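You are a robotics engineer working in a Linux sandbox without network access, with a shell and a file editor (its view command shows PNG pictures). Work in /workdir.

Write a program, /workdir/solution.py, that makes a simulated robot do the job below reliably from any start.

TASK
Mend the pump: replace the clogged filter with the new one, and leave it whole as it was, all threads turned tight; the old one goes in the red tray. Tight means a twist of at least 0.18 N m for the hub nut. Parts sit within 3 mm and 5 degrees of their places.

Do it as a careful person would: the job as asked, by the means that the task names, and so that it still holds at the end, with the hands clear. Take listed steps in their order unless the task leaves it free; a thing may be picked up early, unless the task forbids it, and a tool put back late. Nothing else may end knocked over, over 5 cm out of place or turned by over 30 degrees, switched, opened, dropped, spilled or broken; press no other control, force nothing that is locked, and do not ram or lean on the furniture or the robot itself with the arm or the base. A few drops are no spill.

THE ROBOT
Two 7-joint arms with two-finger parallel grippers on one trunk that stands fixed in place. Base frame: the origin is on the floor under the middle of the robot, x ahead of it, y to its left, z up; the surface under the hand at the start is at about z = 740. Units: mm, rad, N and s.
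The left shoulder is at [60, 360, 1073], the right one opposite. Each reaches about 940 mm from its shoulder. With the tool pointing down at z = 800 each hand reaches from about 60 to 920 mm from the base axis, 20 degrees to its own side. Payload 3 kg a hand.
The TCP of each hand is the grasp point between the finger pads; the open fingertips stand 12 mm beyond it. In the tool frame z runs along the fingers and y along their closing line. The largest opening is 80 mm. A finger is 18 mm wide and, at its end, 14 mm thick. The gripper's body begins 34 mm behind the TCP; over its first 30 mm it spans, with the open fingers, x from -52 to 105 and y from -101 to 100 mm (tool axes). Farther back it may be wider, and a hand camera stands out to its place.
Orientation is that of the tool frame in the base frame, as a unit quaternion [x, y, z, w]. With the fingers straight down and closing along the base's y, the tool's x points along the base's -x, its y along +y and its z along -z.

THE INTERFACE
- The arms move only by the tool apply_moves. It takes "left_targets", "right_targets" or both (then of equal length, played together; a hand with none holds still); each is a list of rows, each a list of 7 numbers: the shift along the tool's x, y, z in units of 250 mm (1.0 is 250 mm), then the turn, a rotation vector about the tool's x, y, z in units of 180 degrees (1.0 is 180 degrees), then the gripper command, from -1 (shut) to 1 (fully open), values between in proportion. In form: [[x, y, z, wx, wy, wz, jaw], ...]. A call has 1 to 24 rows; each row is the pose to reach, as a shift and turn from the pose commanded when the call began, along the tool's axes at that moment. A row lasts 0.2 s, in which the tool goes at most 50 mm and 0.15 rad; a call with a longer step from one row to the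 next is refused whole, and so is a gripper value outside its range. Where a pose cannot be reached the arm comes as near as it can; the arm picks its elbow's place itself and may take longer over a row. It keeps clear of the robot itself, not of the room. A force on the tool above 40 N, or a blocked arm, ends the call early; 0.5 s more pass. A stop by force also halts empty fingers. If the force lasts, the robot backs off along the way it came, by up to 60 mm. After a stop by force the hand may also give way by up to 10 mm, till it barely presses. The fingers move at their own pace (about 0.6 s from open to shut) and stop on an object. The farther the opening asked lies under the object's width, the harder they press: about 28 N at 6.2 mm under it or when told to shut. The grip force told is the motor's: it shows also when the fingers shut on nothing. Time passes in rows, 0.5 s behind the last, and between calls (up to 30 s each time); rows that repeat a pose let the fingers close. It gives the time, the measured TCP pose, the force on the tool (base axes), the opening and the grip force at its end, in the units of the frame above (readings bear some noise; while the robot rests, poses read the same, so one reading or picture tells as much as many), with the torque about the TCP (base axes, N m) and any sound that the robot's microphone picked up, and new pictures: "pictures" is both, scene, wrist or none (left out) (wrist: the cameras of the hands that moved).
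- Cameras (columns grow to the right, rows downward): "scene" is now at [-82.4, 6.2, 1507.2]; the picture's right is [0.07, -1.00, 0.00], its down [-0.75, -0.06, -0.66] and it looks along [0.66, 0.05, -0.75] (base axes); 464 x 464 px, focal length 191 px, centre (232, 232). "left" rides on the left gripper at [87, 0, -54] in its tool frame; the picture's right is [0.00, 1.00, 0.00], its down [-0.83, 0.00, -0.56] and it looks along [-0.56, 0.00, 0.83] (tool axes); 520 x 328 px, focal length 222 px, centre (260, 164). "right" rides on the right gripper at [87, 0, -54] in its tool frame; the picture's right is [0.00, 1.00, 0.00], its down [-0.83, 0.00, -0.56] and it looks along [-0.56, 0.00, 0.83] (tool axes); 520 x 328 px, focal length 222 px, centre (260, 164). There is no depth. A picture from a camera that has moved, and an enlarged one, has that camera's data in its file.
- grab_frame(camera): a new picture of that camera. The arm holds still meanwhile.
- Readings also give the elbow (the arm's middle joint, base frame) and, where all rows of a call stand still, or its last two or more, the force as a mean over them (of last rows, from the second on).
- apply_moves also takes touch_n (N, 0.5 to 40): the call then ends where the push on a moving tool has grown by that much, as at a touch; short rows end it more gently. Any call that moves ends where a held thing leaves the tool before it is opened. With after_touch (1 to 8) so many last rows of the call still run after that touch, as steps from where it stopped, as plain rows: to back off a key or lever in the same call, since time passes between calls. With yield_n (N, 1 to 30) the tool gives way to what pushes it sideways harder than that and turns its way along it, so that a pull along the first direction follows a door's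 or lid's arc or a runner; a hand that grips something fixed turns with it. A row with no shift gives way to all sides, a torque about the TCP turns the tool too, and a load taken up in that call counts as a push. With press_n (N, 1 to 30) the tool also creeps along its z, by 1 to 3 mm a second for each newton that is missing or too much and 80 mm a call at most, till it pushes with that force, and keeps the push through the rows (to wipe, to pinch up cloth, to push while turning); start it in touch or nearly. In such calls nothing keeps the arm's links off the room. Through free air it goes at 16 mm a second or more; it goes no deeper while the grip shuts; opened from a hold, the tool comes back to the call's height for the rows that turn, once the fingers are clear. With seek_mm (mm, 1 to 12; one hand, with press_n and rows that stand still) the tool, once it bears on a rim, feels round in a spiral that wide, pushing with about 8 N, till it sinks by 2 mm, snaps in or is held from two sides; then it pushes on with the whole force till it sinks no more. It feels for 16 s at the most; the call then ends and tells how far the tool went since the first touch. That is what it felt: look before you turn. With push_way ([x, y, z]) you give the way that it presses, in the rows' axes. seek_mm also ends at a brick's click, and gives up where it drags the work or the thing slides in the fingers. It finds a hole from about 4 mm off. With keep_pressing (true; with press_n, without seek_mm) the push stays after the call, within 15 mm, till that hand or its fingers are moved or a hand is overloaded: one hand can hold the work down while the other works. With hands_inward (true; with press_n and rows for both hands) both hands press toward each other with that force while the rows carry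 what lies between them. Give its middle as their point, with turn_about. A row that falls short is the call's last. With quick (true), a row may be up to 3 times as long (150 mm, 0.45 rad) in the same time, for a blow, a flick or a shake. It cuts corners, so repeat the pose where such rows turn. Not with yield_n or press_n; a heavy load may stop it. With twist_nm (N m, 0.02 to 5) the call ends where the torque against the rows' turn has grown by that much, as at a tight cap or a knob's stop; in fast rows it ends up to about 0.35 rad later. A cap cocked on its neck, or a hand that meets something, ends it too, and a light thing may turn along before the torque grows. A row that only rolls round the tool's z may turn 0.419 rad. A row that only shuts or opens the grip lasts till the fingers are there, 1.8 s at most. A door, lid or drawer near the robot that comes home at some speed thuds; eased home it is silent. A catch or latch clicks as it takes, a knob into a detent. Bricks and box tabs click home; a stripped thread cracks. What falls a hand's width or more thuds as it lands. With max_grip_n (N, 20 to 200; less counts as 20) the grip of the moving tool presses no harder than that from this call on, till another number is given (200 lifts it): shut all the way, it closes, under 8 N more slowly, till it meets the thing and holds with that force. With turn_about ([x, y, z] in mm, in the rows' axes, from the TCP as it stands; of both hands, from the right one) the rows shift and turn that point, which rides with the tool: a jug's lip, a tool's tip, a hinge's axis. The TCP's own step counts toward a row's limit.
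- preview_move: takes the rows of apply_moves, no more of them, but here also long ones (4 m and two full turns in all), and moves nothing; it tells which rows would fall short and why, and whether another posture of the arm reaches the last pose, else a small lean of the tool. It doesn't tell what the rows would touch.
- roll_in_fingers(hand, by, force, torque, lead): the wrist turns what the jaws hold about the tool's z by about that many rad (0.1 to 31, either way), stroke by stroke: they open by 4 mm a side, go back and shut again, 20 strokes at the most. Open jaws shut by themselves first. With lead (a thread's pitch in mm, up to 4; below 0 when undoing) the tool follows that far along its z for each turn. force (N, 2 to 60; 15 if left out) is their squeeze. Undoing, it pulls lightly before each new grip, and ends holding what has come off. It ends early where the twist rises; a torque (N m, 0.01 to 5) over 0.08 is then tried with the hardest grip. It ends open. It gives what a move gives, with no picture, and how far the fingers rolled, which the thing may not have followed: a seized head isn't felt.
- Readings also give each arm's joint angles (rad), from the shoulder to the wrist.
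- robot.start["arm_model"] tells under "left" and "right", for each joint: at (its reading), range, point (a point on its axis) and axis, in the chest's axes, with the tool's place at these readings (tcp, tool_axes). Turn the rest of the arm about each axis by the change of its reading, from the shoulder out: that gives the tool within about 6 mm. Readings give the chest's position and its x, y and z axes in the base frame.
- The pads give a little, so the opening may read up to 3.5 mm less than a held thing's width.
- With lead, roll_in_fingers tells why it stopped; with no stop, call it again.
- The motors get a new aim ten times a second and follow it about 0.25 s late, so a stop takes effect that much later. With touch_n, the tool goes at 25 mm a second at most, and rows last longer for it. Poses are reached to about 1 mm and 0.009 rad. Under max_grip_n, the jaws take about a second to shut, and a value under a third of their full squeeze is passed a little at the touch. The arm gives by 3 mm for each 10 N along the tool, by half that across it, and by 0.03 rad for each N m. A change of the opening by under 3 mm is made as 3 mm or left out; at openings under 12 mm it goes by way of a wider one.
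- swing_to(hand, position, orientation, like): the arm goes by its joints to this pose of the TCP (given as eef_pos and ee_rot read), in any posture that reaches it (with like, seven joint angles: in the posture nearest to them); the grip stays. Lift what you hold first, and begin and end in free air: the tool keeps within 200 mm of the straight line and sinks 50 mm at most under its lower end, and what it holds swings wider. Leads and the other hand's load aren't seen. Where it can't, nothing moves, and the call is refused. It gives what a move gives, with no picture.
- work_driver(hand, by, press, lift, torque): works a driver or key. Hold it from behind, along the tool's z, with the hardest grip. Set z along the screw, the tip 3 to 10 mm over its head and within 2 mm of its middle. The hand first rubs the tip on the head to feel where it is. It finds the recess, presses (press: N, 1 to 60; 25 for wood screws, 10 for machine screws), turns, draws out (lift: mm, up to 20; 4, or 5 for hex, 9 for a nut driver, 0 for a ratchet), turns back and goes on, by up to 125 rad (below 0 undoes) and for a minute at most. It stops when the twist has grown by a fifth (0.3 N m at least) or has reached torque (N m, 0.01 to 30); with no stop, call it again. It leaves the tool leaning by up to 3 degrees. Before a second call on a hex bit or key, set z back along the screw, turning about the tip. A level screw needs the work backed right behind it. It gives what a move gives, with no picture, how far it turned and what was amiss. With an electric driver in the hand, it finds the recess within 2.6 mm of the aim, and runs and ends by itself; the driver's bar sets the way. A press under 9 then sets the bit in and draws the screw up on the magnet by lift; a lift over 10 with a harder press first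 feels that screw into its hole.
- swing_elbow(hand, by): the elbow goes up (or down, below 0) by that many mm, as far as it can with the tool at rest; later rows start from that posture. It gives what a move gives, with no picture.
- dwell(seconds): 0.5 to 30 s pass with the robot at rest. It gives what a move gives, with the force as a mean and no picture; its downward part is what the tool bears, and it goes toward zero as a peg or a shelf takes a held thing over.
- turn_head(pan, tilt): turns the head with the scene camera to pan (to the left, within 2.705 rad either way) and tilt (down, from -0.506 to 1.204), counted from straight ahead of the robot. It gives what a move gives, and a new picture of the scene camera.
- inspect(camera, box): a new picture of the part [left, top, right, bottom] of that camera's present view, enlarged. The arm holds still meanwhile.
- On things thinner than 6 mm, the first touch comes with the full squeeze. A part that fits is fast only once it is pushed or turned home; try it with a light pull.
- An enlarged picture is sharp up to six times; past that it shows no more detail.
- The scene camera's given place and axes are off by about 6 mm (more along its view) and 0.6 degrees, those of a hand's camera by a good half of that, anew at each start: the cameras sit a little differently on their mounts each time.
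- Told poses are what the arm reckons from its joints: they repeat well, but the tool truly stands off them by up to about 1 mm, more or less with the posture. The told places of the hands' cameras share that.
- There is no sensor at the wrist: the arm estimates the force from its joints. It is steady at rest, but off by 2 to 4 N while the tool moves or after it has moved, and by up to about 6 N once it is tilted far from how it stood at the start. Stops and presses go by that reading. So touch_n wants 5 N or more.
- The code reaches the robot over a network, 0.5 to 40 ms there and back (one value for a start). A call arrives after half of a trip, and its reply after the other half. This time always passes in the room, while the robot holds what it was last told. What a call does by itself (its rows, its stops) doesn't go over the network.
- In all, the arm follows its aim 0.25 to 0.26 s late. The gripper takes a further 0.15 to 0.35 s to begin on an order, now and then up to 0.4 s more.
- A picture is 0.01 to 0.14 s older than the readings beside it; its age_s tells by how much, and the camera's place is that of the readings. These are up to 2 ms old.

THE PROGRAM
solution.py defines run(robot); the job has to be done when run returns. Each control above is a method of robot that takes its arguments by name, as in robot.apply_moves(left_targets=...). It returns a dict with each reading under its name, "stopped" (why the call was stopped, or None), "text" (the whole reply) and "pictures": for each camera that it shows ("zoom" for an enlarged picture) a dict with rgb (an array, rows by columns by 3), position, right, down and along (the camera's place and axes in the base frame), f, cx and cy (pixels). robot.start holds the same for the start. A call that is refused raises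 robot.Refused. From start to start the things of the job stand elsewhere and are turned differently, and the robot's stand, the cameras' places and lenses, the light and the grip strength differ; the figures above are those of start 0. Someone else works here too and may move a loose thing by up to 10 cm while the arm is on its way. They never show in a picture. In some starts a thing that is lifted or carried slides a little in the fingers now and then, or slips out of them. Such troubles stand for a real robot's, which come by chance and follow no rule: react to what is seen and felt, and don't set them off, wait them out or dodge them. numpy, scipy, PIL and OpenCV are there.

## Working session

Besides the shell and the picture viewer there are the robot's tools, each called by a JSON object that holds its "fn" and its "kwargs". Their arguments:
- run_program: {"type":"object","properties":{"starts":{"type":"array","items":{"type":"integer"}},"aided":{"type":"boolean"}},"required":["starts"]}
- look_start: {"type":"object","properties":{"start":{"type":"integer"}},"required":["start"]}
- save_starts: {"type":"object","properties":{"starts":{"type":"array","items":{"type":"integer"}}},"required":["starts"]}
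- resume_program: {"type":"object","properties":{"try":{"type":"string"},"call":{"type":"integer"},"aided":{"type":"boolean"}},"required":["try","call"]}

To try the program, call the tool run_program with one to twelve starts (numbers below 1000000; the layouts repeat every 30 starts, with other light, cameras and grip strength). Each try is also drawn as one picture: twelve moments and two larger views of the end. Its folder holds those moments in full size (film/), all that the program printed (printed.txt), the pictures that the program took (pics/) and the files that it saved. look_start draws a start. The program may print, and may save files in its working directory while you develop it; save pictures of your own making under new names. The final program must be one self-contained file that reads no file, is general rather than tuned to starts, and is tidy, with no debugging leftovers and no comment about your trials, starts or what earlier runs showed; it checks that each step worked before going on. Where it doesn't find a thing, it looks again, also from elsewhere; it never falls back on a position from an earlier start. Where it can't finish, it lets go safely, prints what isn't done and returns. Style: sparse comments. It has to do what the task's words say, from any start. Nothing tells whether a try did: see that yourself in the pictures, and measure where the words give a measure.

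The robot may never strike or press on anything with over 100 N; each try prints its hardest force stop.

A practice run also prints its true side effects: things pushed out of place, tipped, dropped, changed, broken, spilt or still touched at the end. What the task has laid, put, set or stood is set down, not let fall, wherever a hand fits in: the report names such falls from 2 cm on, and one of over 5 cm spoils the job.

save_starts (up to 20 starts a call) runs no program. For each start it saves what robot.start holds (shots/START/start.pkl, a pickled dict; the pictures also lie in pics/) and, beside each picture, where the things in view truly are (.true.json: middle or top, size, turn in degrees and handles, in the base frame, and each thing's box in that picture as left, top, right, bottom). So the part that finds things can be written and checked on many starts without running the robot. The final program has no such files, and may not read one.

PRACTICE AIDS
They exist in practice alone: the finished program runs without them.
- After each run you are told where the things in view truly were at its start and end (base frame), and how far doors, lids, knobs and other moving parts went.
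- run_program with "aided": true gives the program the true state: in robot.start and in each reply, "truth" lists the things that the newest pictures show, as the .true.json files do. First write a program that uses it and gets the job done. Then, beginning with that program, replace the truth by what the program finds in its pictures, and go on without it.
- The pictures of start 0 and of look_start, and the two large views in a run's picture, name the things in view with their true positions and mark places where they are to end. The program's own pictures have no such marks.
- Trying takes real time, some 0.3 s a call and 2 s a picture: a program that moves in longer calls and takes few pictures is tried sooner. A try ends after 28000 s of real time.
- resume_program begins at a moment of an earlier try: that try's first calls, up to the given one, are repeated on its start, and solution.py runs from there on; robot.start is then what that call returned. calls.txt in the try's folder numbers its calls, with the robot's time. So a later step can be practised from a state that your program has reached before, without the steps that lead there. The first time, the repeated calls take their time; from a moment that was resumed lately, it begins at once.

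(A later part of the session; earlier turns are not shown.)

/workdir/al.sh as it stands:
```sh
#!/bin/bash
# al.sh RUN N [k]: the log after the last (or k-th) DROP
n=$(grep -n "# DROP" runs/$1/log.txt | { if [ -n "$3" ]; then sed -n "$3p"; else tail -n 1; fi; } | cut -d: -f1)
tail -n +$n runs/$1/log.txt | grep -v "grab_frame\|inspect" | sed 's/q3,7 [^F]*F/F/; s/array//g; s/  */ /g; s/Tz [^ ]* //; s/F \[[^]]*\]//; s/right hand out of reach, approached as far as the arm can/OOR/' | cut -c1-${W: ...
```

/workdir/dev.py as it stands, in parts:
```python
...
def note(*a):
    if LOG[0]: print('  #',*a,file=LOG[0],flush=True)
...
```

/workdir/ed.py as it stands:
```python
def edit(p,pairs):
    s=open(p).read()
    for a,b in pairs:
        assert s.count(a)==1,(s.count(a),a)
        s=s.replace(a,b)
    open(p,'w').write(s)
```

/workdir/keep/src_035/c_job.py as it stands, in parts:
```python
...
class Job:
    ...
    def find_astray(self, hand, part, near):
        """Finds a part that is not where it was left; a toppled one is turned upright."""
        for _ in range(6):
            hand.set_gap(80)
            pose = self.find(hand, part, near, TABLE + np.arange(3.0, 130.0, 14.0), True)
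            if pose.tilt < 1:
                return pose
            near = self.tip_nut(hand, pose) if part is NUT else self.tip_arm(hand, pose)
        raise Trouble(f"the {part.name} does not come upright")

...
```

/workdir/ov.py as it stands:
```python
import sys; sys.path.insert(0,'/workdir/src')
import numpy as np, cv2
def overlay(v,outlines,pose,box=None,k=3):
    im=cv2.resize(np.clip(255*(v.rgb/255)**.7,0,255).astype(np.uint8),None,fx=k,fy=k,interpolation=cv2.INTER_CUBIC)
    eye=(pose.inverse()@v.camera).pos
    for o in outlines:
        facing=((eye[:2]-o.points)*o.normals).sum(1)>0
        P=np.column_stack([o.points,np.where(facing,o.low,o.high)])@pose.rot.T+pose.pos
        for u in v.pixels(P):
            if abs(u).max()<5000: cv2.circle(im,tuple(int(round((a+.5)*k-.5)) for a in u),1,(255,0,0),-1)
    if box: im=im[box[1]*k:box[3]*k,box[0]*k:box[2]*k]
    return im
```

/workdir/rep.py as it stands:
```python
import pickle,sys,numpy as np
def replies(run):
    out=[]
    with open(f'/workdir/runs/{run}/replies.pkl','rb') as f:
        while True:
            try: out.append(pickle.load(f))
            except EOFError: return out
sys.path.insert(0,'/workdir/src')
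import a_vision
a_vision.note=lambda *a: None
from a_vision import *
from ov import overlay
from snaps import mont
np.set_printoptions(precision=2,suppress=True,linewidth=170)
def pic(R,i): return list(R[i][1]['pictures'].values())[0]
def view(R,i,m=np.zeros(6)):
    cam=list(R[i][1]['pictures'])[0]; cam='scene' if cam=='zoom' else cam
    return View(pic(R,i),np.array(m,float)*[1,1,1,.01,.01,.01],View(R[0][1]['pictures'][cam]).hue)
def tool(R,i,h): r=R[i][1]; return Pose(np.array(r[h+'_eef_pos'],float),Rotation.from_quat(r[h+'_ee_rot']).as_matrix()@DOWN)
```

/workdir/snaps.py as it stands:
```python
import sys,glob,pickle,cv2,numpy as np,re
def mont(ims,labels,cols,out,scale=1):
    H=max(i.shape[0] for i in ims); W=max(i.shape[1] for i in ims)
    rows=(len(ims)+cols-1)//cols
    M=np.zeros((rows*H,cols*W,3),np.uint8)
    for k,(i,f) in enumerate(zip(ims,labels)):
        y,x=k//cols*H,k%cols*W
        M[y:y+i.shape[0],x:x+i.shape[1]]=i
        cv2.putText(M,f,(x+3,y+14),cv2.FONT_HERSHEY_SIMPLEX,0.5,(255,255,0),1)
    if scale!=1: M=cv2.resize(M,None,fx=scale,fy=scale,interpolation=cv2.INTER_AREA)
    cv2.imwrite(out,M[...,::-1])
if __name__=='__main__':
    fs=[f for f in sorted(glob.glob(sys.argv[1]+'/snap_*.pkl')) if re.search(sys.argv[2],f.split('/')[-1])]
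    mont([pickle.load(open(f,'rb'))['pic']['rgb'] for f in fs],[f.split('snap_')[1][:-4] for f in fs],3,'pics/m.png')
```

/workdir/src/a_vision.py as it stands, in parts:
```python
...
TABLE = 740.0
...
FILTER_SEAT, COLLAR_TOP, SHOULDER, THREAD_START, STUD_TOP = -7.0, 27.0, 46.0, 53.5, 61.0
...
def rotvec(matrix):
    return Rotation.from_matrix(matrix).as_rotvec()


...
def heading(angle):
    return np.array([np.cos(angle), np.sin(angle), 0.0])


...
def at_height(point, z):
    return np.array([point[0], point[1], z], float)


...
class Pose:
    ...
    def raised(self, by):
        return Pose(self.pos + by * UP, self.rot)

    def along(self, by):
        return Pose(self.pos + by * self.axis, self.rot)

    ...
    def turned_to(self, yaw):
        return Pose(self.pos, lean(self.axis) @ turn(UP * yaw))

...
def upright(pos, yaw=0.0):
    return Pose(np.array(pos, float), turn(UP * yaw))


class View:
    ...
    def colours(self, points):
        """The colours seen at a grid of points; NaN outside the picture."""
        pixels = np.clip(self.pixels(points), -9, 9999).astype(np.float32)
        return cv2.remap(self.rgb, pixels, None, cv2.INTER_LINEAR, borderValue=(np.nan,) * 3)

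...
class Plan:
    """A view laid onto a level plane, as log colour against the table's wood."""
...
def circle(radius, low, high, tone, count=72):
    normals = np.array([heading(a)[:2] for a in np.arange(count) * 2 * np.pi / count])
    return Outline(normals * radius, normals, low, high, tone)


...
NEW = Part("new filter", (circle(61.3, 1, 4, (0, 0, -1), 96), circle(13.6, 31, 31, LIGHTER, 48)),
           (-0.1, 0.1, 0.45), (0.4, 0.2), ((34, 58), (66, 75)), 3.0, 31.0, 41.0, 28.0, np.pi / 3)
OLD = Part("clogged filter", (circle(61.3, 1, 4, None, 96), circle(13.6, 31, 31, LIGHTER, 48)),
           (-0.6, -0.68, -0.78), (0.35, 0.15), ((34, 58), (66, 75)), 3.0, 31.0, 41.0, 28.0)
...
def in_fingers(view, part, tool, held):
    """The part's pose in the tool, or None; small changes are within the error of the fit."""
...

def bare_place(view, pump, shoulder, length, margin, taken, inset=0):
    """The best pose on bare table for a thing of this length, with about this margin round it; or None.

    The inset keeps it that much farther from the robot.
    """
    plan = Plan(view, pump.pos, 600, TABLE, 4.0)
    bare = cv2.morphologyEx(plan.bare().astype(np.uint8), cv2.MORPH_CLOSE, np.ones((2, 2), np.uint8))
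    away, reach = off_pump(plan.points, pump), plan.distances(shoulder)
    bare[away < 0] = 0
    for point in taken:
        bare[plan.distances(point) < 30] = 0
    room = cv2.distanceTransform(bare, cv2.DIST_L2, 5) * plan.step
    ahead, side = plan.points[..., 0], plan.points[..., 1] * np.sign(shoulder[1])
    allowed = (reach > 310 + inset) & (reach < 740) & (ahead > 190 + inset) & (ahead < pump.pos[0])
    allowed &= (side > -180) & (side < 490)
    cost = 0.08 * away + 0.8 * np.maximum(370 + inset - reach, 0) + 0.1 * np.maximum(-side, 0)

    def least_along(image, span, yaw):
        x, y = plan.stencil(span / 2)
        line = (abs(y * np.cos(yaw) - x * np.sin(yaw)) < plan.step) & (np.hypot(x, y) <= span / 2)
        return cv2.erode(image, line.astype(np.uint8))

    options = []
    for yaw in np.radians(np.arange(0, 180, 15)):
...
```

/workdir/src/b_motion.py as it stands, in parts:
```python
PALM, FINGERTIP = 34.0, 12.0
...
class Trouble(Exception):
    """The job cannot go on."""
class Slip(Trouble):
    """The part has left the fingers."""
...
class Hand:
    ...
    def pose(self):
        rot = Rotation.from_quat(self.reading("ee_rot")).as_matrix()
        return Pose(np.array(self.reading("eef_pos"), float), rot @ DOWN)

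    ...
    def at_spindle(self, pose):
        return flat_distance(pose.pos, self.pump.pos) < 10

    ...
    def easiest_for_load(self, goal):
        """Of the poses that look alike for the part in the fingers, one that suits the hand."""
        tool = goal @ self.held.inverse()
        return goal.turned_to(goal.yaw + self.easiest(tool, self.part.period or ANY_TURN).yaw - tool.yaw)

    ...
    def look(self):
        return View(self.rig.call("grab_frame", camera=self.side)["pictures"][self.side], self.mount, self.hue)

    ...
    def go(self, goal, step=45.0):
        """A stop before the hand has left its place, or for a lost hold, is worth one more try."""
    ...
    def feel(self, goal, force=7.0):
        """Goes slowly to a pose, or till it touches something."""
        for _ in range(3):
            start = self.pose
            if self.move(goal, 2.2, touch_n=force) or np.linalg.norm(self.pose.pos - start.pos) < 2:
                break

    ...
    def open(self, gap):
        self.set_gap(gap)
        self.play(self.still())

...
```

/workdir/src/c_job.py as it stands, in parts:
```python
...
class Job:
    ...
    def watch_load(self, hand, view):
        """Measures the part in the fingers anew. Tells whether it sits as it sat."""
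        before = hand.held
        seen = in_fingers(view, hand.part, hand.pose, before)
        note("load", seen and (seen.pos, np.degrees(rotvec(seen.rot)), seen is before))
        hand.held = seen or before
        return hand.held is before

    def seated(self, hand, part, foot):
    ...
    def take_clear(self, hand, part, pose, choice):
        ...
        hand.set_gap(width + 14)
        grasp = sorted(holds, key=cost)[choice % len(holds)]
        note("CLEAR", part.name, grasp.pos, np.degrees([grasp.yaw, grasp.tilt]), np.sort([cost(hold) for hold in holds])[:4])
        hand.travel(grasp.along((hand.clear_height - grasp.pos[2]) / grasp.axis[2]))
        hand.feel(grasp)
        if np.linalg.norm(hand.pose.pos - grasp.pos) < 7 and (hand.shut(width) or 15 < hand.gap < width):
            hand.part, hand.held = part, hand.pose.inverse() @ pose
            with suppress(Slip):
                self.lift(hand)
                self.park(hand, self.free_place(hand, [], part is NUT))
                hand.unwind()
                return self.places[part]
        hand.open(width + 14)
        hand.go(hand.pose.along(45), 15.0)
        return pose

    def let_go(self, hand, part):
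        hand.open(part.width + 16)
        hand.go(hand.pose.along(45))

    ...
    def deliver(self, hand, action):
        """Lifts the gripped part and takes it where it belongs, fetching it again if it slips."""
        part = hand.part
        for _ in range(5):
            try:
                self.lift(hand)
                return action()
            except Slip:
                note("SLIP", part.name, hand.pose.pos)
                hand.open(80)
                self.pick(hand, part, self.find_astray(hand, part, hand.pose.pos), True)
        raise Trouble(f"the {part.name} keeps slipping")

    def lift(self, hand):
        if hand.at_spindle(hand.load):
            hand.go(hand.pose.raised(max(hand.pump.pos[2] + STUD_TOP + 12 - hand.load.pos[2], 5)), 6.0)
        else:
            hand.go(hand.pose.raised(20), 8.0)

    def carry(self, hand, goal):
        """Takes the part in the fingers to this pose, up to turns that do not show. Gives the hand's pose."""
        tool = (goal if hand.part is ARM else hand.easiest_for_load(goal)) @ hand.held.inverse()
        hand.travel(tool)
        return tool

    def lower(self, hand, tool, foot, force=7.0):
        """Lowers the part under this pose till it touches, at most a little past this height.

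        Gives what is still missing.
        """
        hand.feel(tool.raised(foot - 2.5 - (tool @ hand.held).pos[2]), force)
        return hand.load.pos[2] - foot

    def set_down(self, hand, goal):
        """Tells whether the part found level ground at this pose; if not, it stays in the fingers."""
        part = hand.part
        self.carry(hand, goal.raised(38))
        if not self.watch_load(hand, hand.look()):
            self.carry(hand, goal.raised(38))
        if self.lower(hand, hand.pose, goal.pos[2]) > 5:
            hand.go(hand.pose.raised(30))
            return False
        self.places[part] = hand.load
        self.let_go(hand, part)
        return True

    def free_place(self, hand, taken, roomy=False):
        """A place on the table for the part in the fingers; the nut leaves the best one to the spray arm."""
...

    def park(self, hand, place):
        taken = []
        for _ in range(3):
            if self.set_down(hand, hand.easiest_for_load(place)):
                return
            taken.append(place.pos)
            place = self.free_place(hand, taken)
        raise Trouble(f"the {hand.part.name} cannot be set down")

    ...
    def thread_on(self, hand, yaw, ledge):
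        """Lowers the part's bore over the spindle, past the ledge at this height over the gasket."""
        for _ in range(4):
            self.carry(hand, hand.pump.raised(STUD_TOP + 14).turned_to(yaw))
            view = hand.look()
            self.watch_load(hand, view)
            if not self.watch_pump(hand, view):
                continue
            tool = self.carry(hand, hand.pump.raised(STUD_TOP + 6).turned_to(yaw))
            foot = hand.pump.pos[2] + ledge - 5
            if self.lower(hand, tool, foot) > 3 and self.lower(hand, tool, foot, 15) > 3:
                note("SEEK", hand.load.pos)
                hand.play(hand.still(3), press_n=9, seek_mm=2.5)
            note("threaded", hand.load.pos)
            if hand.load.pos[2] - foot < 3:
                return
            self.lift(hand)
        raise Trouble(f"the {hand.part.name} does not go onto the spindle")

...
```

View /workdir/t.png

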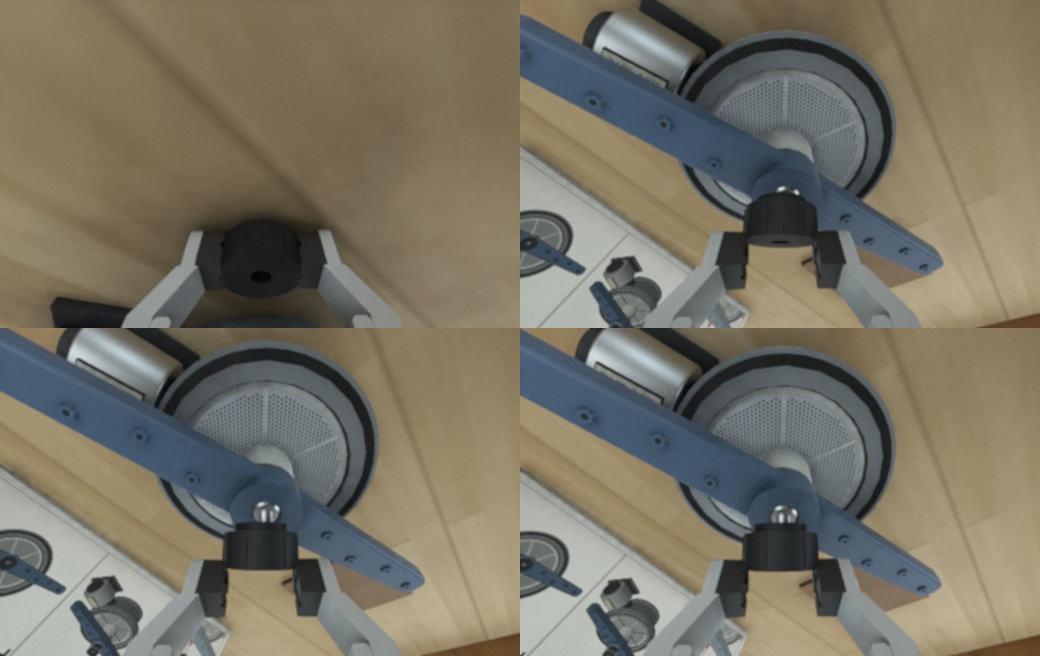

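```bash
cd /workdir; cat > sl.py <<'E'
# true slides: changes of the held part's height below the hand between consecutive moves in the air
import glob,re,sys,numpy as np
for f in sorted(glob.glob(f'runs/{sys.argv[1]}/log.txt')):
    L=open(f).read().splitlines(); last={}; part=None; rel=None; pend=None
    def flush():
        global rel
        if not pend or not part or part not in last: return
        n,fn,hand,gap=pend; c,t=last[part]
        if gap>46 or gap<20: return
        d=np.array(c)-hand
        if np.hypot(*d[:2])>30: return
        if rel is not None and (d[2]<rel[0]-4) and 'feel' not in fn: print(f.split('/')[1],n,fn,part,'dz',round(d[2]-rel[0],1),'tilt',rel[1],t,'hand',hand,'gap',gap)
        rel=(d[2],t)
    for l in L:
        if l.startswith('  TRUE'):
            for m in re.finditer(r'([NAFO])(\[[^\]]*\]) y(-?\d+) t(\d+) f(\d+)',l): last[m[1]]=(eval(m[2]),int(m[4]))
        elif l.startswith('  # grip'):
            part={'hub':'N','spr':'A','new':'F','clo':'O'}[l.split()[2][:3]]; rel=None; flush(); pend=None
        elif l.startswith('  # pull'): part='N'; rel=None
        elif l.startswith(('  # DROP','  # SLIP','  # CLEAR')): flush(); part=None; pend=None
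        elif l[:1].isdigit():
            m=re.search(r'(\[[-\d., ]+\]) q3.* g ([\d.]+)',l)
            if m:
                flush(); pend=(l.split()[0],l.split()[2],np.array(eval(m[1])),float(m[2]))
                if 'open' in l.split()[2]: part=None
E
python3 sl.py '0[2-4]*' | awk '{print}' | cut -c1-140 | head -70
```

```text
020_start28 62 remove_nut>unscrew N dz -5.1 tilt 0 0 hand [636.   46.2 875.8] gap 30.0
020_start29 144 vantages>travel>go O dz -5.0 tilt 1 1 hand [ 581.4 -433.7  960.2] gap 38.5
020_start29 154 carry>travel>go O dz -4.1 tilt 1 0 hand [ 638.4 -401.5  904.5] gap 38.5
020_start29 177 carry>travel>go O dz -6.2 tilt 0 1 hand [ 637.4 -401.9  911.6] gap 38.1
020_start29 206 vantages>travel>go O dz -6.9 tilt 0 0 hand [ 340.6 -186.9 1020.2] gap 38.5
026_start24 180 carry>travel>go A dz -124.8 tilt 0 90 hand [ 309.  -102.   891.4] gap 31.5
026_start28 170 mount>lift>go A dz -13.5 tilt 0 0 hand [ 457.  -223.5  775.2] gap 41.0
026_start29 147 carry>travel>go F dz -130.5 tilt 0 0 hand [595.5 197.6 906.3] gap 21.3
027_start24 180 carry>travel>go A dz -124.8 tilt 0 90 hand [ 309.  -102.   891.4] gap 31.5
028_start24 180 carry>travel>go A dz -124.8 tilt 0 90 hand [ 309.  -102.   891.4] gap 31.5
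029_start37 132 remove_filter>lift>go O dz -49.6 tilt 3 6 hand [574.   25.  894.1] gap 31.0
029_start40 152 carry>travel>go F dz -5.8 tilt 7 2 hand [475.9 -36.6 904. ] gap 38.4
032_start31 141 remove_filter>lift>go O dz -30.9 tilt 0 4 hand [523.5 -50.6 871.1] gap 28.1
033_start35 149 remove_filter>lift>go O dz -5.4 tilt 0 0 hand [526.1 -95.5 905.5] gap 37.7
036_start48 148 carry>travel>go F dz -129.8 tilt 0 0 hand [534.2 329.8 905.4] gap 31.3
036_start49 124 remove_filter>lift>go O dz -13.1 tilt 0 1 hand [687.9  16.9 902.3] gap 38.2
037_start53 70 remove_nut>lift>go N dz -19.0 tilt 1 0 hand [706.9 -25.4 888.4] gap 20.9
037_start54 81 carry>travel>go A dz -8.0 tilt 0 0 hand [ 413.6 -352.9  892.1] gap 41.4
037_start57 122 remove_filter>go O dz -5.3 tilt 0 2 hand [ 567.4 -115.7  843.3] gap 40.7
037_start58 114 remove_filter>go O dz -12.9 tilt 0 0 hand [635.9  48.4 842.8] gap 28.3
037_start59 135 carry>travel>go O dz -5.9 tilt 0 1 hand [ 641.5 -424.7  905.3] gap 38.4
039_start44 626 carry>travel>go N dz -4.6 tilt 0 1 hand [372.5 123.4 889. ] gap 30.1
041_start53 172 carry>travel>go N dz -4.2 tilt 5 0 hand [684.4 -76.  905.1] gap 31.9
042_start57 372 carry>travel>go A dz -6.2 tilt 0 0 hand [ 430.2 -406.1  890.6] gap 40.0
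042_start57 402 remove_filter>lift>go O dz -11.1 tilt 0 1 hand [ 566.4 -115.   902.8] gap 40.7
044_start62 233 mount>lift>go F dz -21.1 tilt 0 0 hand [623.7 331.9 796.7] gap 29.7
044_start63 201 mount>lift>go A dz -19.5 tilt 0 0 hand [ 417.  -192.6  773.4] gap 31.6
044_start63 262 fit_nut>lift>go N dz -15.7 tilt 0 0 hand [490.3 -83.4 774.1] gap 29.2
044_start72 131 remove_filter>lift>go O dz -44.8 tilt 0 1 hand [539.2  12.9 891. ] gap 30.0
```

```bash
cd /workdir; W=170 ./al.sh 044_start69 60 3
```

```text
 # DROP clogged filter
148 222.3 carry>travel>go r 12 [609.7, -381.7, 910.5]  g 50.0 the held thing left the tool (injected) heard=thud
 TRUE O[613,-387,759] y-168 t0 f744
 # SLIP clogged filter [ 609.7 -381.7 910.5]
149 223.4 remove_filter>open r 1 [609.7, -381.7, 910.5]  g 80.0 
150 224.7 look_from>travel>go r 4 [609.9, -381.8, 899.9]  g 80.0 
152 226.1 pick>travel>go r 4 [613.2, -388.0, 888.9]  g 62.9 
153 227.8 pick>travel>go r 6 [612.5, -386.9, 826.0]  g 62.9 
 # pick clogged filter [ 612.89 -387.67 744.44] (([ 613.03, -387.73, 744.51]), ([0.1, 0. ]))
155 229.2 grip>travel>go r 4 [613.2, -387.9, 793.1]  g 62.9 
156 231.9 pick>grip>feel r 11 {'touch_n': 7.0} [613.2, -387.8, 772.4]  g 62.9 
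157 233.5 pick>grip>shut r 1 [613.2, -387.6, 772.8]  g 41.4 
 TRUE O[613,-388,760] y-168 t0 f744
 # grip clogged filter [ -0. 0. -27.89] (([ -0. , 0. , -27.89]), ([ -0.25, -0.37, -13.89]))
159 235.2 remove_filter>lift>go r 4 [613.2, -387.9, 793.0]  g 41.4 
 TRUE O[613,-388,780] y-168 t0 f764
160 236.3 carry>travel>go r 3 [608.9, -382.0, 809.8]  g 41.4 
 TRUE O[608,-382,797] y-168 t0 f781
 # load (([ -0. , 0. , -27.89]), ([ -0.25, -0.37, -13.89]), True)
162 241.0 set_down>lower>feel r 20 {'touch_n': 7.0} [609.8, -381.8, 772.5]  g 41.4 stopped in row 20 (right hand): the force on the tool change
 TRUE O[609,-382,760] y-168 t0 f744
163 242.2 set_down>lower>feel r 3 {'touch_n': 7.0} [609.3, -381.8, 772.5]  g 41.4 stopped in row 3 (right hand): the force on the tool changed
164 243.3 set_down>let_go>open r 1 [609.3, -381.8, 772.5]  g 57.4 
 TRUE O[609,-382,759] y-168 t0 f744
165 244.4 set_down>let_go>go r 3 [609.2, -381.8, 817.5]  g 57.4 
167 245.6 look_from>travel>go r 3 [608.8, -382.3, 889.0]  g 80.0 
168 246.9 look_from>travel>go r 4 [609.9, -381.9, 899.4]  g 80.0 
170 247.9 look_from>travel>go r 2 [607.8, -383.2, 930.4]  g 80.0 
 # tray [ 608. -383. 740.] [ 607. -384. 740.]
 # IN TRAY [1.88 1.71 4.33] 0.10926112890106933
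172 249.4 rest>travel>go r 5 [479.0, -398.7, 1039.5]  g 80.0 
173 252.3 look_from>travel>go l 11 [582.0, 20.5, 899.7]  g 80.0 
175 254.5 calibrate>travel>go l 7 [580.1, 19.8, 971.2]  g 80.0 
177 256.4 calibrate>travel>go l 7 [524.4, 61.7, 911.3]  g 80.0 
179 258.3 calibrate>travel>go l 7 [580.7, 20.8, 896.4]  g 80.0 
181 260.7 calibrate>travel>go l 9 [567.7, 3.5, 950.3]  g 80.0 
183 263.0 calibrate>travel>go l 9 [580.0, 20.3, 900.7]  g 80.0 
 # measure 5 [581.64 19.72 800.6 ] [ 1.09 1.76 0.13 0.18 -0.25 0.45] [0.99 0.99]
186 268.5 look_from>travel>go l 18 [588.7, 247.0, 950.7]  g 80.0 
187 270.0 look_from>travel>go l 5 [590.7, 298.2, 959.8]  g 80.0 
189 271.4 pick>travel>go l 4 [636.8, 293.1, 889.0]  g 63.1 
190 273.1 pick>travel>go l 6 [636.2, 293.8, 828.5]  g 63.1 
 # pick new filter [636.48 293.37 747.72] (([637.64, 293.35, 746.34]), ([ 6.14, 11.19]))
192 274.5 grip>travel>go l 4 [642.4, 293.8, 794.9]  g 63.1 
193 277.2 pick>grip>feel l 11 {'touch_n': 7.0} [641.8, 293.7, 775.0]  g 63.1 
194 278.8 pick>grip>shut l 1 [641.8, 293.6, 775.0]  g 41.2 
 # grip new filter [ -1.01 0. -28.95] (([ -1.01, 0. , -28.95]), ([ 0.16, -0.07, 34.9 ]))
196 280.1 mount>lift>go l 4 [641.2, 293.5, 794.0]  g 41.2 
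 TRUE F[639,293,781] y-108 t6 f757
197 281.5 carry>travel>go l 4 [640.6, 293.8, 906.9]  g 41.2 
 TRUE F[639,294,894] y-108 t6 f870
198 283.7 carry>travel>go l 8 [583.0, 18.6, 903.7]  g 41.2 
 TRUE F[583,19,890] y-129 t0 f874
 # load (([ -1.01, 0. , -28.95]), ([ 0.16, -0.07, 34.9 ]), True)
 # pump [581.93 19.54 800.6 ]
200 284.7 carry>travel>go l 2 [583.2, 18.8, 897.2]  g 41.2 
 TRUE F[583,19,884] y-129 t0 f868
 # DROP new filter
201 287.4 thread_on>lower>feel l 11 {'touch_n': 7.0} [582.7, 19.0, 872.9]  g 50.2 the held thing left the tool (injected)
 TRUE F[582,20,826] y-129 t3 f806
```

```bash
cd /workdir; W=150 ./al.sh 044_start75 400 1 | grep -n "TRUE N\|# \|tip_nut" | head -70
```

```text
1: # DROP hub nut
3: TRUE N[261,57,751] y-36 t176 f740
4: # SLIP hub nut [270.7 0.1 844.1]
6: TRUE N[261,59,749] y-39 t180 f740
9: # on filter []
13: # unwind [0.168, -0.106, 0.901, 2.669, 0.164, 0.546, -0.115] [1.011, -0.199, 0.033, 2.646, 0.012, 0.689, -0.007]
15: # lie 0.97 [260.19 57.52 760.07] 179 [0.97 0.25 0.17 0.12 0.12 0.12]
16:84 135.8 tip_nut>travel>go r 6 [258.1, 44.1, 889.2]  g 54.6 
17:85 137.9 tip_nut>travel>go r 8 [258.3, 42.7, 789.3]  g 54.6 
18:86 141.9 find_astray>tip_nut>feel r 17 {'touch_n': 7.0} [259.4, 54.6, 757.8]  g 54.6 
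19:87 143.0 find_astray>tip_nut>shut r 1 [259.4, 54.6, 757.8]  g 30.8 
20: TRUE N[260,59,750] y-39 t180 f740
21:88 144.3 tip_nut>lift>go r 4 [259.9, 55.0, 777.6]  g 30.8 
22: TRUE N[260,59,769] y-39 t180 f760
24: TRUE N[259,58,892] y-39 t180 f882
26: TRUE N[290,-35,756] y-45 t90 f733
27:91 148.2 tip_nut>let_go>open r 1 [331.2, -71.5, 926.8]  g 49.0 
28: TRUE N[287,-32,755] y-45 t90 f734
29:92 149.2 tip_nut>let_go>go r 2 [329.4, -82.3, 970.0]  g 49.0 
31: # on filter []
34: # lie 0.92 [292.87 -25.77 756.27] 91 [0.92 0.9 0.58 0.42 0.33 0.12]
35:100 156.5 tip_nut>travel>go r 3 [286.0, -31.5, 889.1]  g 54.9 
36:101 158.7 tip_nut>travel>go r 8 [286.9, -33.0, 797.2]  g 54.9 
37:102 162.6 find_astray>tip_nut>feel r 17 {'touch_n': 7.0} [286.2, -32.5, 762.5]  g 54.9 
38:103 164.2 find_astray>tip_nut>shut r 1 [286.2, -32.5, 762.5]  g 30.0 
39:104 165.5 tip_nut>lift>go r 4 [286.4, -32.9, 782.2]  g 29.7 
40: TRUE N[287,-33,775] y-45 t90 f754
42: TRUE N[179,-20,700] y-42 t64 f676
43:106 168.0 tip_nut>let_go>open r 1 [285.9, -33.9, 899.8]  g 48.4 heard=thud
44: TRUE N[262,89,13] y178 t21 f-2
45:107 168.9 tip_nut>let_go>go r 2 [285.9, -34.2, 945.2]  g 48.4 
46: TRUE N[256,89,9] y172 t0 f0
48: # on filter []
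52: # lie 0 None None []
54: # lie 0.15 [452.91 -25.71 739.73] 4 [0.15 0.12 0.1 0.08 0.08 0.08]
56: # lie 0.17 [393.48 -29.67 756.64] 89 [0.17 0.12 0.12 0.08 0.08 0. ]
58: # lie 0 None None []
62: # lie 0.14 [ 504.51 -145.15 759.11] 179 [0.14 0.06 0.06 0.04 0.04 0.03]
66: # lie 0.17 [ 478.47 -134.33 759.98] 93 [0.17 0.14 0.08 0.06 0.06 0.04]
71: # unwind [1.082, -0.045, -0.578, 2.674, -0.051, 0.506, -0.922] [0.501, -0.195, 0.01, 2.644, 0.005, 0.691, 0.003]
73: # lie 0.17 [408.83 -32.62 759.6 ] 179 [0.17 0.14 0.08 0.08 0.08 0.04]
78: # lie 0.11 [551.5 6.64 756.07] 91 [0.11 0.1 0.1 0.06 0.04 0.04]
81: # lie 0.21 [598.03 -13.99 753.88] 89 [0.21 0.17 0.15 0.15 0.12 0.12]
84: # lie 0.21 [482.74 -66.59 757.64] 91 [0.21 0.19 0.17 0.15 0.12 0.12]
90: # lie 0 None None []
96: # lie 0.07 [ 492.21 -142.37 738.91] 1 [0.07 0.04]
99: # unwind [1.222, -0.14, -0.827, 2.744, -0.209, 0.503, 0.147] [0.419, -0.265, 0.016, 2.716, 0.012, 0.688, -0.012]
105: # lie 0 None None []
```

```bash
cd /workdir; awk '/^86 /{f=1} f' runs/044_start75/log.txt | head -42 | cut -c1-230
```

```text
86 141.9 find_astray>tip_nut>feel r 17 {'touch_n': 7.0} [259.4, 54.6, 757.8] q3,7 0.012 -2.206 F [-0.5, -0.8, 0.0] Tz 0.0 g 54.6 
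87 143.0 find_astray>tip_nut>shut r 1  [259.4, 54.6, 757.8] q3,7 0.012 -2.206 F [-0.6, -0.7, 0.1] Tz -0.01 g 30.8 
  TRUE N[260,59,750] y-39 t180 f740
88 144.3 tip_nut>lift>go r 4  [259.9, 55.0, 777.6] q3,7 0.084 -2.089 F [-0.1, -0.6, -0.1] Tz -0.07 g 30.8 
  TRUE N[260,59,769] y-39 t180 f760
89 145.8 free_place>travel>go r 4  [258.8, 54.0, 900.4] q3,7 -0.049 -0.848 F [0.5, 0.4, -1.4] Tz -0.13 g 30.8 
  TRUE N[259,58,892] y-39 t180 f882
90 147.1 free_place>travel>go r 14  [331.1, -71.6, 926.9] q3,7 -0.126 -0.522 F [-0.5, 0.4, -0.5] Tz 0.0 g 0.0 stopped in row 4 (right hand): the held thing left the tool; heard=thud
  TRUE N[290,-35,756] y-45 t90 f733
91 148.2 tip_nut>let_go>open r 1  [331.2, -71.5, 926.8] q3,7 -0.124 -0.518 F [-0.3, 0.4, -0.4] Tz 0.09 g 49.0 
  TRUE N[287,-32,755] y-45 t90 f734
92 149.2 tip_nut>let_go>go r 2  [329.4, -82.3, 970.0] q3,7 -0.093 -0.452 F [-0.7, 0.2, -2.3] Tz -0.06 g 49.0 
93 151.5 look_from>travel>go r 9  [486.7, -27.3, 961.7] q3,7 -0.18 -1.239 F [-1.2, -0.5, -0.2] Tz -0.04 g 79.8 
94 grab_frame right find_astray>look_from>look
  # on filter []
95 153.8 look_from>travel>go r 9  [331.1, -70.8, 899.8] q3,7 -0.072 0.014 F [1.5, -0.5, 0.2] Tz 0.01 g 79.8 
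96 grab_frame right vantages>look_from>look
97 155.2 look_from>travel>go r 4  [236.4, -106.8, 889.2] q3,7 -0.052 0.021 F [0.8, 0.4, -0.1] Tz -0.04 g 79.8 
98 grab_frame right identify_nut>look_from>look
99 inspect right find>identify_nut>close_up
  # lie 0.92 [292.87 -25.77 756.27] 91 [0.92 0.9  0.58 0.42 0.33 0.12]
100 156.5 tip_nut>travel>go r 3  [286.0, -31.5, 889.1] q3,7 -0.021 0.159 F [0.1, -0.8, -0.5] Tz 0.01 g 54.9 
101 158.7 tip_nut>travel>go r 8  [286.9, -33.0, 797.2] q3,7 -0.005 0.145 F [0.3, -1.6, -0.5] Tz 0.17 g 54.9 
102 162.6 find_astray>tip_nut>feel r 17 {'touch_n': 7.0} [286.2, -32.5, 762.5] q3,7 -0.014 0.157 F [0.2, 0.6, -0.5] Tz 0.11 g 54.9 
103 164.2 find_astray>tip_nut>shut r 1  [286.2, -32.5, 762.5] q3,7 -0.014 0.157 F [0.2, 0.7, -0.6] Tz 0.09 g 30.0 
104 165.5 tip_nut>lift>go r 4  [286.4, -32.9, 782.2] q3,7 -0.016 0.159 F [0.9, -0.3, -0.7] Tz -0.1 g 29.7 
  TRUE N[287,-33,775] y-45 t90 f754
105 166.7 free_place>travel>go r 4  [286.0, -33.8, 899.7] q3,7 -0.005 0.162 F [-0.5, 0.1, -1.0] Tz -0.14 g 0.0 stopped in row 4 (right hand): the held thing left the tool; heard=thud
  TRUE N[179,-20,700] y-42 t64 f676
106 168.0 tip_nut>let_go>open r 1  [285.9, -33.9, 899.8] q3,7 -0.005 0.162 F [-0.3, -0.4, -0.6] Tz -0.11 g 48.4  heard=thud
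  TRUE N[262,89,13] y178 t21 f-2
107 168.9 tip_nut>let_go>go r 2  [285.9, -34.2, 945.2] q3,7 0.0 0.159 F [-0.2, -0.4, -0.6] Tz -0.1 g 48.4 
  TRUE N[256,89,9] y172 t0 f0
108 171.3 look_from>travel>go r 9  [486.6, -26.4, 961.2] q3,7 -0.178 -1.237 F [-0.3, -0.4, -1.0] Tz -0.02 g 79.5 
109 grab_frame right find_astray>look_from>look
  # on filter []
110 173.4 look_from>travel>go r 8  [286.2, -33.3, 899.2] q3,7 0.01 0.005 F [-0.2, -0.5, -0.1] Tz 0.05 g 79.5 
111 grab_frame right vantages>look_from>look
112 174.9 look_from>travel>go r 4  [254.7, -79.7, 1000.5] q3,7 -0.04 0.012 F [-0.5, -0.7, -1.4] Tz 0.01 g 79.5 
113 grab_frame right vantages>look_from>look
114 176.6 look_from>travel>go r 5  [359.3, -107.9, 888.1] q3,7 -0.148 0.026 F [-0.9, -1.3, -0.2] Tz -0.02 g 79.5 
115 grab_frame right identify_nut>look_from>look
```

```bash
cd /workdir; for d in runs/036_* runs/044_* runs/033_* runs/034_* runs/035_*; do [ -f $d/log.txt ] && echo "$(basename $d) $(grep -m1 '# measure' $d/log.txt | sed 's/  */ /g' | cut -d' ' -f5-7) $(grep 'set_down>let_go>open' $d/log.txt | head -2 | sed 's/  */ /g' | cut -d' ' -f6-7 | tr '\n' ' ')"; done; head -30 tp.py; ls -t *.py | head -20
```

```text
036_start43 [569.07 76.11 802.01] [305.9, -22.9, [400.5, -208.3, 
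036_start44 [593.84 14.92 801.57] [381.7, -211.0, [282.6, 71.8, 
036_start45 [486.93 -27.21 801.61] [270.6, -79.4, [391.4, -482.5, 
036_start46 [598.69 2.62 801.48] [411.3, -249.0, [298.7, -57.0, 
036_start47 [643.86 41.05 801.5 [400.0, -2.5, [412.0, -185.4, 
036_start48 [609.32 -22.59 801.11] [366.5, -22.1, [449.9, -299.1, 
036_start49 [687.75 16.99 801.28] [451.4, -109.7, [520.1, -275.8, 
036_start50 [525.2 -75.38 801.29] [308.8, 36.8, [437.4, -391.7, 
044_start61 [522.05 -51.41 801.22] [282.5, -10.8, [418.5, -459.8, 
044_start62 [476.16 22.33 801.62] [263.9, -50.5, [439.1, -266.8, 
044_start63 [581.49 18.79 801.21] [349.3, -57.6, [417.4, -193.1, 
044_start64 [623.7 79.55 801.29] [335.1, 0.2, [406.9, -87.0, 
044_start65 [525.85 -96.46 801.38] [285.6, -56.3, [482.1, -396.6, 
044_start66 [668.39 -16.97 800.85] [448.8, -124.7, [549.7, -251.8, 
044_start67 [573.11 23.77 801.2 [340.5, -51.7, [405.4, -231.1, 
044_start68 [636.58 10.47 801.11] [421.1, -105.0, [481.5, -260.9, 
044_start69 [582.83 20.14 801.88] [315.2, -55.3, [431.5, -267.1, 
044_start70 [476.99 -37.54 801.02] [269.9, -54.0, [400.7, -488.9, 
044_start72 [538.43 12.37 801.64] [266.2, -6.9, [438.8, -282.6, 
044_start75 [486.95 -27.28 801.45] 
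033_start35 [526.09 -95.81 801.21] [286.9, -54.3, [475.1, -524.7, 
034_start35  
035_start26  
from rep import *
import json,time
ims=[]; sh=np.array([60,-360.,0])
def show(v,c,yaw,tag):
    p=Plan(v,np.array([550,-130.]),520,TABLE,4)
    im=np.nan_to_num(v.colours(p.points)).astype(np.uint8)
    w=cv2.morphologyEx(p.bare().astype(np.uint8),cv2.MORPH_CLOSE,np.ones((2,2),np.uint8))
    im[cv2.morphologyEx(w,cv2.MORPH_GRADIENT,np.ones((2,2),np.uint8))>0]=(0,255,0)
    P=upright(c,yaw); px=lambda q:(int((q[1]+650)/4),int((q[0]-30)/4))
    A=bare_place(v,P,sh,280,[]); pts=[A.pos+k*heading(A.yaw) for k in range(-140,141,35)] if A else []
    N=bare_place(v,P,sh,0,pts)
    if A: cv2.line(im,px(pts[0]),px(pts[-1]),(0,0,255),7)
    if N: cv2.circle(im,px(N.pos),4,(0,0,0),-1)
    print(tag,*[(q.pos[:2].round(),round(flat_distance(q.pos,sh))) if q else None for q in (A,N)])
    ims.append(im[::-1,::-1])
for s in range(30):
    d=pickle.load(open(f'shots/{s}/start.pkl','rb'))
    T={t['name']:t for c in('scene','left','right') for t in json.load(open(f'shots/{s}/pics/000_{c}.true.json'))['things']}
    show(View(d['pictures']['scene']),np.array(T['hub nut']['centre'],float),np.radians(T['blue spray arm']['yaw']),s)
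for s in (1,4,5,6,8):
    R=replies(f'017_start{s}'); i=[k for k in range(len(R)) if R[k][0]=='inspect'][1]
    T={t['name']:t for t in R[0][1]['truth']}
    show(view(R,i),np.array(T['hub nut']['centre'],float),np.radians(T['blue spray arm']['yaw']),f'r{s}')
mont(ims,[str(i) for i in range(35)],7,'pics/m.png')
sl.py
ln.py
solution.py
ch.py
tz4.py
e4.py
moved.py
e3.py
st.py
tz.py
real.py
mk3.py
tz3.py
tz2.py
e2.py
dev.py
tw.py
t1.py
drops.py
build.py
```

```bash
cd /workdir; cat > tp2.py <<'E'
from rep import *
import glob,inspect,a_vision
src=inspect.getsource(a_vision.bare_place).replace("def bare_place","def bare2").replace("+ 0.1 * np.maximum(-side, 0)","+ 0.1 * np.maximum(-side, 0) + K * np.maximum(360 - ahead, 0)")
ns=dict(vars(a_vision)); exec(src,ns); ns['K']=0.25; bare2=ns['bare2']
ims=[]; sh=np.array([60,-360.,1073]); tags=[]
for d in sorted(glob.glob('runs/036_*')+glob.glob('runs/044_*')):
    R=replies(d[5:]); i=[k for k in range(len(R)) if R[k][0]=='inspect'][0]
    v=view(R,i); T={t['name']:t for t in R[0][1]['truth']}
    P=upright(at_height(T['hub nut']['centre'],801),np.radians(T['blue spray arm']['yaw']))
    p=Plan(v,np.array([550,-130.]),520,TABLE,4); im=np.nan_to_num(v.colours(p.points)).astype(np.uint8)
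    px=lambda q:(int((q[1]+650)/4),int((q[0]-30)/4)); out=[]
    for f,col in((bare_place,(0,0,255)),(bare2,(255,0,255))):
        A=f(v,P,sh,280,65,[]); pts=[A.pos+k*heading(A.yaw) for k in range(-140,141,35)] if A else []
        N=f(v,P,sh,0,65,pts)
        if A: cv2.line(im,px(pts[0]),px(pts[-1]),col,2)
        if N: cv2.circle(im,px(N.pos),4,col,-1)
        out+=[q.pos[:2].round() if q else None for q in (A,N)]
    print(d[5:],*out); ims.append(im[::-1,::-1]); tags.append(d[-2:])
mont(ims,tags,5,'pics/m.png')
E
python3 tp2.py
```

```text
036_start43 [ 401. -216.] [309.   0.] [ 401. -216.] [309.   0.]
036_start44 [281.  67.] [ 385. -185.] [ 433. -405.] [ 385. -185.]
036_start45 [ 399. -487.] [271.   1.] [ 399. -487.] [ 399. -215.]
036_start46 [299. -57.] [ 411. -249.] [ 431. -397.] [355.   3.]
036_start47 [ 412. -183.] [400.  -3.] [ 412. -183.] [400.  -3.]
036_start48 [ 449. -298.] [365. -22.] [ 449. -298.] [365. -22.]
036_start49 [ 512. -259.] [ 452. -111.] [ 512. -259.] [ 452. -111.]
036_start50 [ 437. -392.] [309.  36.] [ 437. -392.] [361. 104.]
044_start61 [ 418. -459.] [282. -11.] [ 418. -459.] [350. 153.]
044_start62 [ 428. -278.] [264. -50.] [ 428. -278.] [ 452. -390.]
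044_start63 [ 414. -185.] [350. -57.] [ 414. -185.] [350. -57.]
044_start64 [400. -64.] [328.   0.] [400. -64.] [360.  52.]
044_start65 [ 482. -396.] [286. -56.] [ 482. -396.] [362. 168.]
044_start66 [ 489. -213.] [ 593. -249.] [ 489. -213.] [ 593. -249.]
044_start67 [ 406. -237.] [342. -53.] [ 406. -237.] [350. -77.]
044_start68 [ 481. -254.] [ 421. -106.] [ 481. -254.] [ 421. -106.]
044_start69 [ 430. -268.] [314. -56.] [ 430. -268.] [326.   0.]
044_start70 [ 401. -489.] [269. -53.] [ 401. -489.] [ 401. -217.]
044_start72 [ 438. -283.] [266. -11.] [ 438. -283.] [ 422. -443.]
044_start75 [ 407. -487.] [271. -23.] [ 407. -487.] [ 395. -203.]
```

View /workdir/pics/m.png

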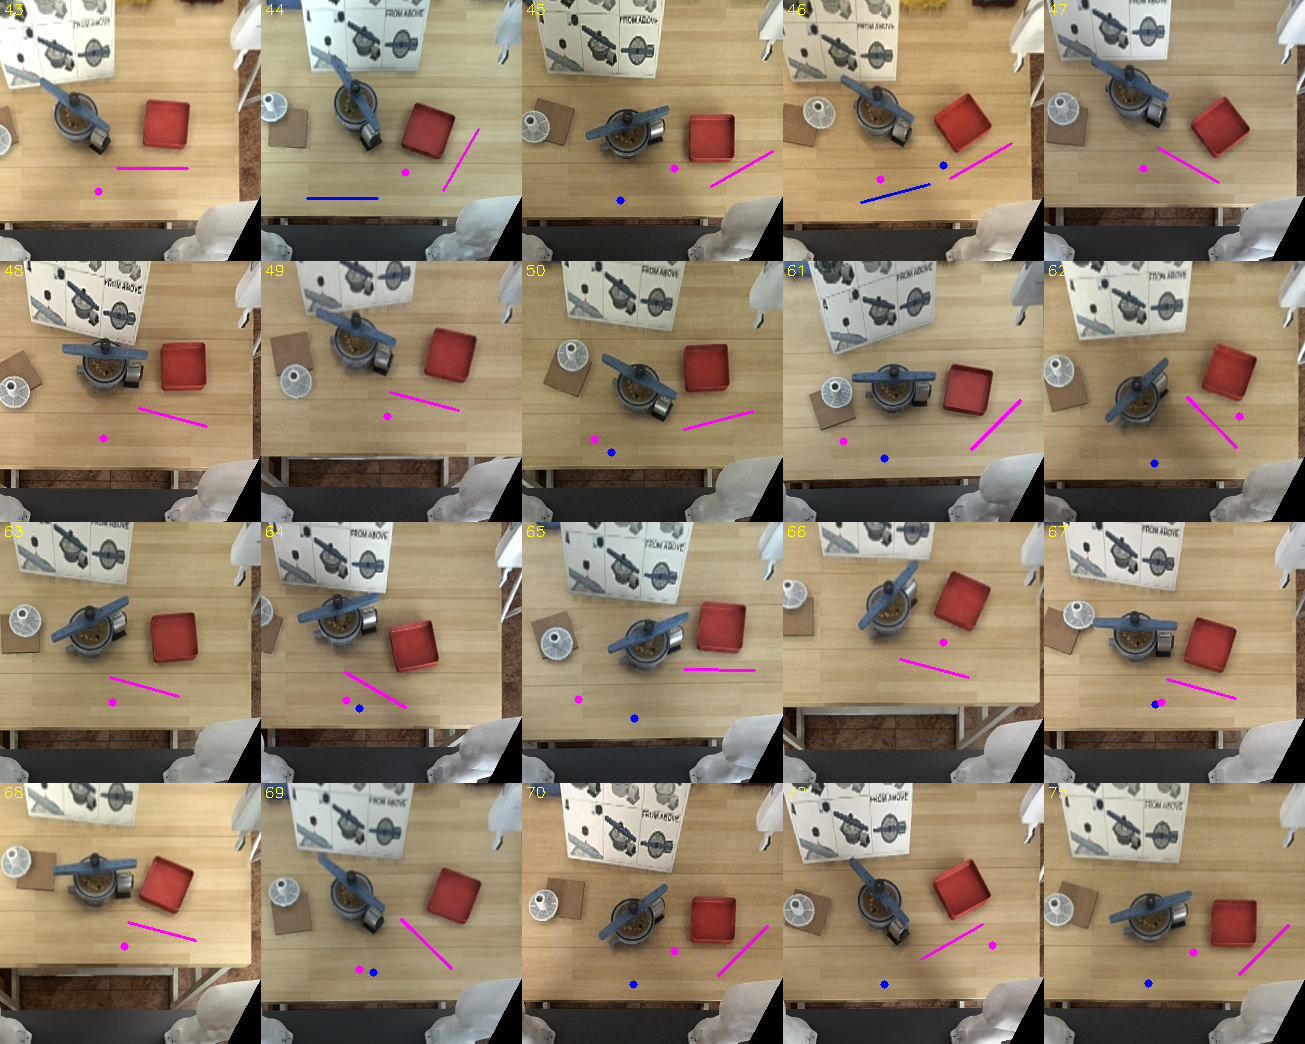

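```bash
cd /workdir; echo drops $(cat runs/0[2-4]*/log.txt | grep -c "# SLIP hub nut"); for f in runs/0[1-4]*/log.txt; do grep -E -m1 "TRUE.*[NAFO]\[[-0-9]+,[-0-9]+,-?[0-9]{1,2}\]" $f | sed "s|^|$f |" | cut -c1-120; done
```

```text
drops 117
runs/044_start75/log.txt   TRUE N[262,89,13] y178 t21 f-2
```

```bash
cd /workdir; cat > ch.py <<'E'
from ed import edit
edit('src/c_job.py',[
('''        """Measures the part in the fingers anew. Tells whether it sits as it sat."""
        before = hand.held
        seen = in_fingers(view, hand.part, hand.pose, before)
        note("load", seen and (seen.pos, np.degrees(rotvec(seen.rot)), seen is before))
        hand.held = seen or before
        return hand.held is before
''','''        """Measures the part in the fingers anew. Tells whether it was seen there."""
        seen = in_fingers(view, hand.part, hand.pose, hand.held)
        note("load", seen and (seen.pos, np.degrees(rotvec(seen.rot)), seen is hand.held))
        hand.held = seen or hand.held
        return seen is not None

    def check_hold(self, hand):
        """Puts a part that has just been lifted back down, if it has slid to the very fingertips."""
        part = hand.part
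        if not self.watch_load(hand, hand.look()) or hand.held.along(part.height).pos[2] + FINGERTIP < 6:
            note("LOW HOLD")
            hand.feel(hand.pose.raised(-22))
            self.let_go(hand, part)
            raise Slip(f"the {part.name} has slid in the fingers")
'''),
('''        for _ in range(5):
            try:
                self.lift(hand)
                return action()
''','''        for _ in range(6):
            try:
                self.lift(hand)
                if part is not OLD and not hand.at_spindle(hand.load):
                    self.check_hold(hand)
                return action()
'''),
('''raise Trouble(f"the {part.name} keeps slipping")''','''raise Trouble(f"the {part.name} does not get to its place")'''),
('''    def set_down(self, hand, goal):
        """Tells whether the part found level ground at this pose; if not, it stays in the fingers."""
        part = hand.part
        self.carry(hand, goal.raised(38))
        if not self.watch_load(hand, hand.look()):
            self.carry(hand, goal.raised(38))
        if self.lower(hand, hand.pose, goal.pos[2]) > 5:
''','''    def set_down(self, hand, goal, slack=5):
        """Tells whether the part found ground at this pose, or by the slack above it; if not, it is kept."""
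        part, held = hand.part, hand.held
        self.carry(hand, goal.raised(38))
        self.watch_load(hand, hand.look())
        if hand.held is not held:
            self.carry(hand, goal.raised(38))
        if self.lower(hand, hand.pose, goal.pos[2]) > slack:
'''),
('''    def park(self, hand, place):
        taken = []
        for _ in range(3):
            if self.set_down(hand, hand.easiest_for_load(place)):
''','''    def park(self, hand, place):
        """A part that touches too early at a second place as well hangs lower in the fingers than was thought."""
        taken = []
        for slack in (5, 25, 25):
            if self.set_down(hand, hand.easiest_for_load(place), slack):
'''),
('''        """Lowers the part's bore over the spindle, past the ledge at this height over the gasket."""
        for _ in range(4):
            self.carry(hand, hand.pump.raised(STUD_TOP + 14).turned_to(yaw))
            view = hand.look()
            self.watch_load(hand, view)
''','''        """Lowers the part's bore over the spindle, past the ledge at this height over the gasket.

        A part that does not go on is parked, to be gripped anew.
        """
        part = hand.part
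        for _ in range(3):
            self.carry(hand, hand.pump.raised(STUD_TOP + 14).turned_to(yaw))
            view = hand.look()
            seen = self.watch_load(hand, view)
'''),
('''            if self.lower(hand, tool, foot) > 3 and self.lower(hand, tool, foot, 15) > 3:
''','''            if self.lower(hand, tool, foot) > 3 and seen and self.lower(hand, tool, foot, 15) > 3:
'''),
('''            self.lift(hand)
        raise Trouble(f"the {hand.part.name} does not go onto the spindle")
''','''            hand.go(hand.pose.raised(15), 6.0)
            if not seen:
                break
        note("REGRIP")
        self.park(hand, self.free_place(hand, [], part is NEW))
        raise Slip(f"the {part.name} does not go onto the spindle")
'''),
])
E
python3 ch.py; grep -n "def thread_on" -A32 src/c_job.py; grep -n "ledge\|thread_on" src/c_job.py
```

```text
363:    def thread_on(self, hand, yaw, ledge):
364-        """Lowers the part's bore over the spindle, past the ledge at this height over the gasket.
365-
366-        A part that does not go on is parked, to be gripped anew.
367-        """
368-        part = hand.part
369-        for _ in range(3):
370-            self.carry(hand, hand.pump.raised(STUD_TOP + 14).turned_to(yaw))
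371-            view = hand.look()
372-            seen = self.watch_load(hand, view)
373-            if not self.watch_pump(hand, view):
374-                continue
375-            tool = self.carry(hand, hand.pump.raised(STUD_TOP + 6).turned_to(yaw))
376-            foot = hand.pump.pos[2] + ledge - 5
377-            if self.lower(hand, tool, foot) > 3 and seen and self.lower(hand, tool, foot, 15) > 3:
378-                note("SEEK", hand.load.pos)
379-                hand.play(hand.still(3), press_n=9, seek_mm=2.5)
380-            note("threaded", hand.load.pos)
381-            if hand.load.pos[2] - foot < 3:
382-                return
383-            hand.go(hand.pose.raised(15), 6.0)
384-            if not seen:
385-                break
386-        note("REGRIP")
387-        self.park(hand, self.free_place(hand, [], part is NEW))
388-        raise Slip(f"the {part.name} does not go onto the spindle")
389-
390-    def push_filter_on(self, hand):
391-        """The palm would meet the stud before the filter is home, so the fingertips push it the last bit."""
392-        self.thread_on(hand, hand.pump.yaw, COLLAR_TOP)
393-        hand.feel(hand.pose.raised(hand.pump.pos[2] + STUD_TOP - PALM + 3 - hand.pose.pos[2]), 28)
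394-        above = upright(at_height(hand.pump.pos, hand.load.pos[2] + NEW.height + FINGERTIP + 12), hand.pose.yaw)
395-        hand.open(NEW.width + 12)
363:    def thread_on(self, hand, yaw, ledge):
364:        """Lowers the part's bore over the spindle, past the ledge at this height over the gasket.
376:            foot = hand.pump.pos[2] + ledge - 5
392:        self.thread_on(hand, hand.pump.yaw, COLLAR_TOP)
409:        self.thread_on(hand, hand.easiest_for_load(hand.pump).yaw, SHOULDER)
602:            self.deliver(hand, lambda: self.thread_on(hand, 0, STUD_TOP))
```

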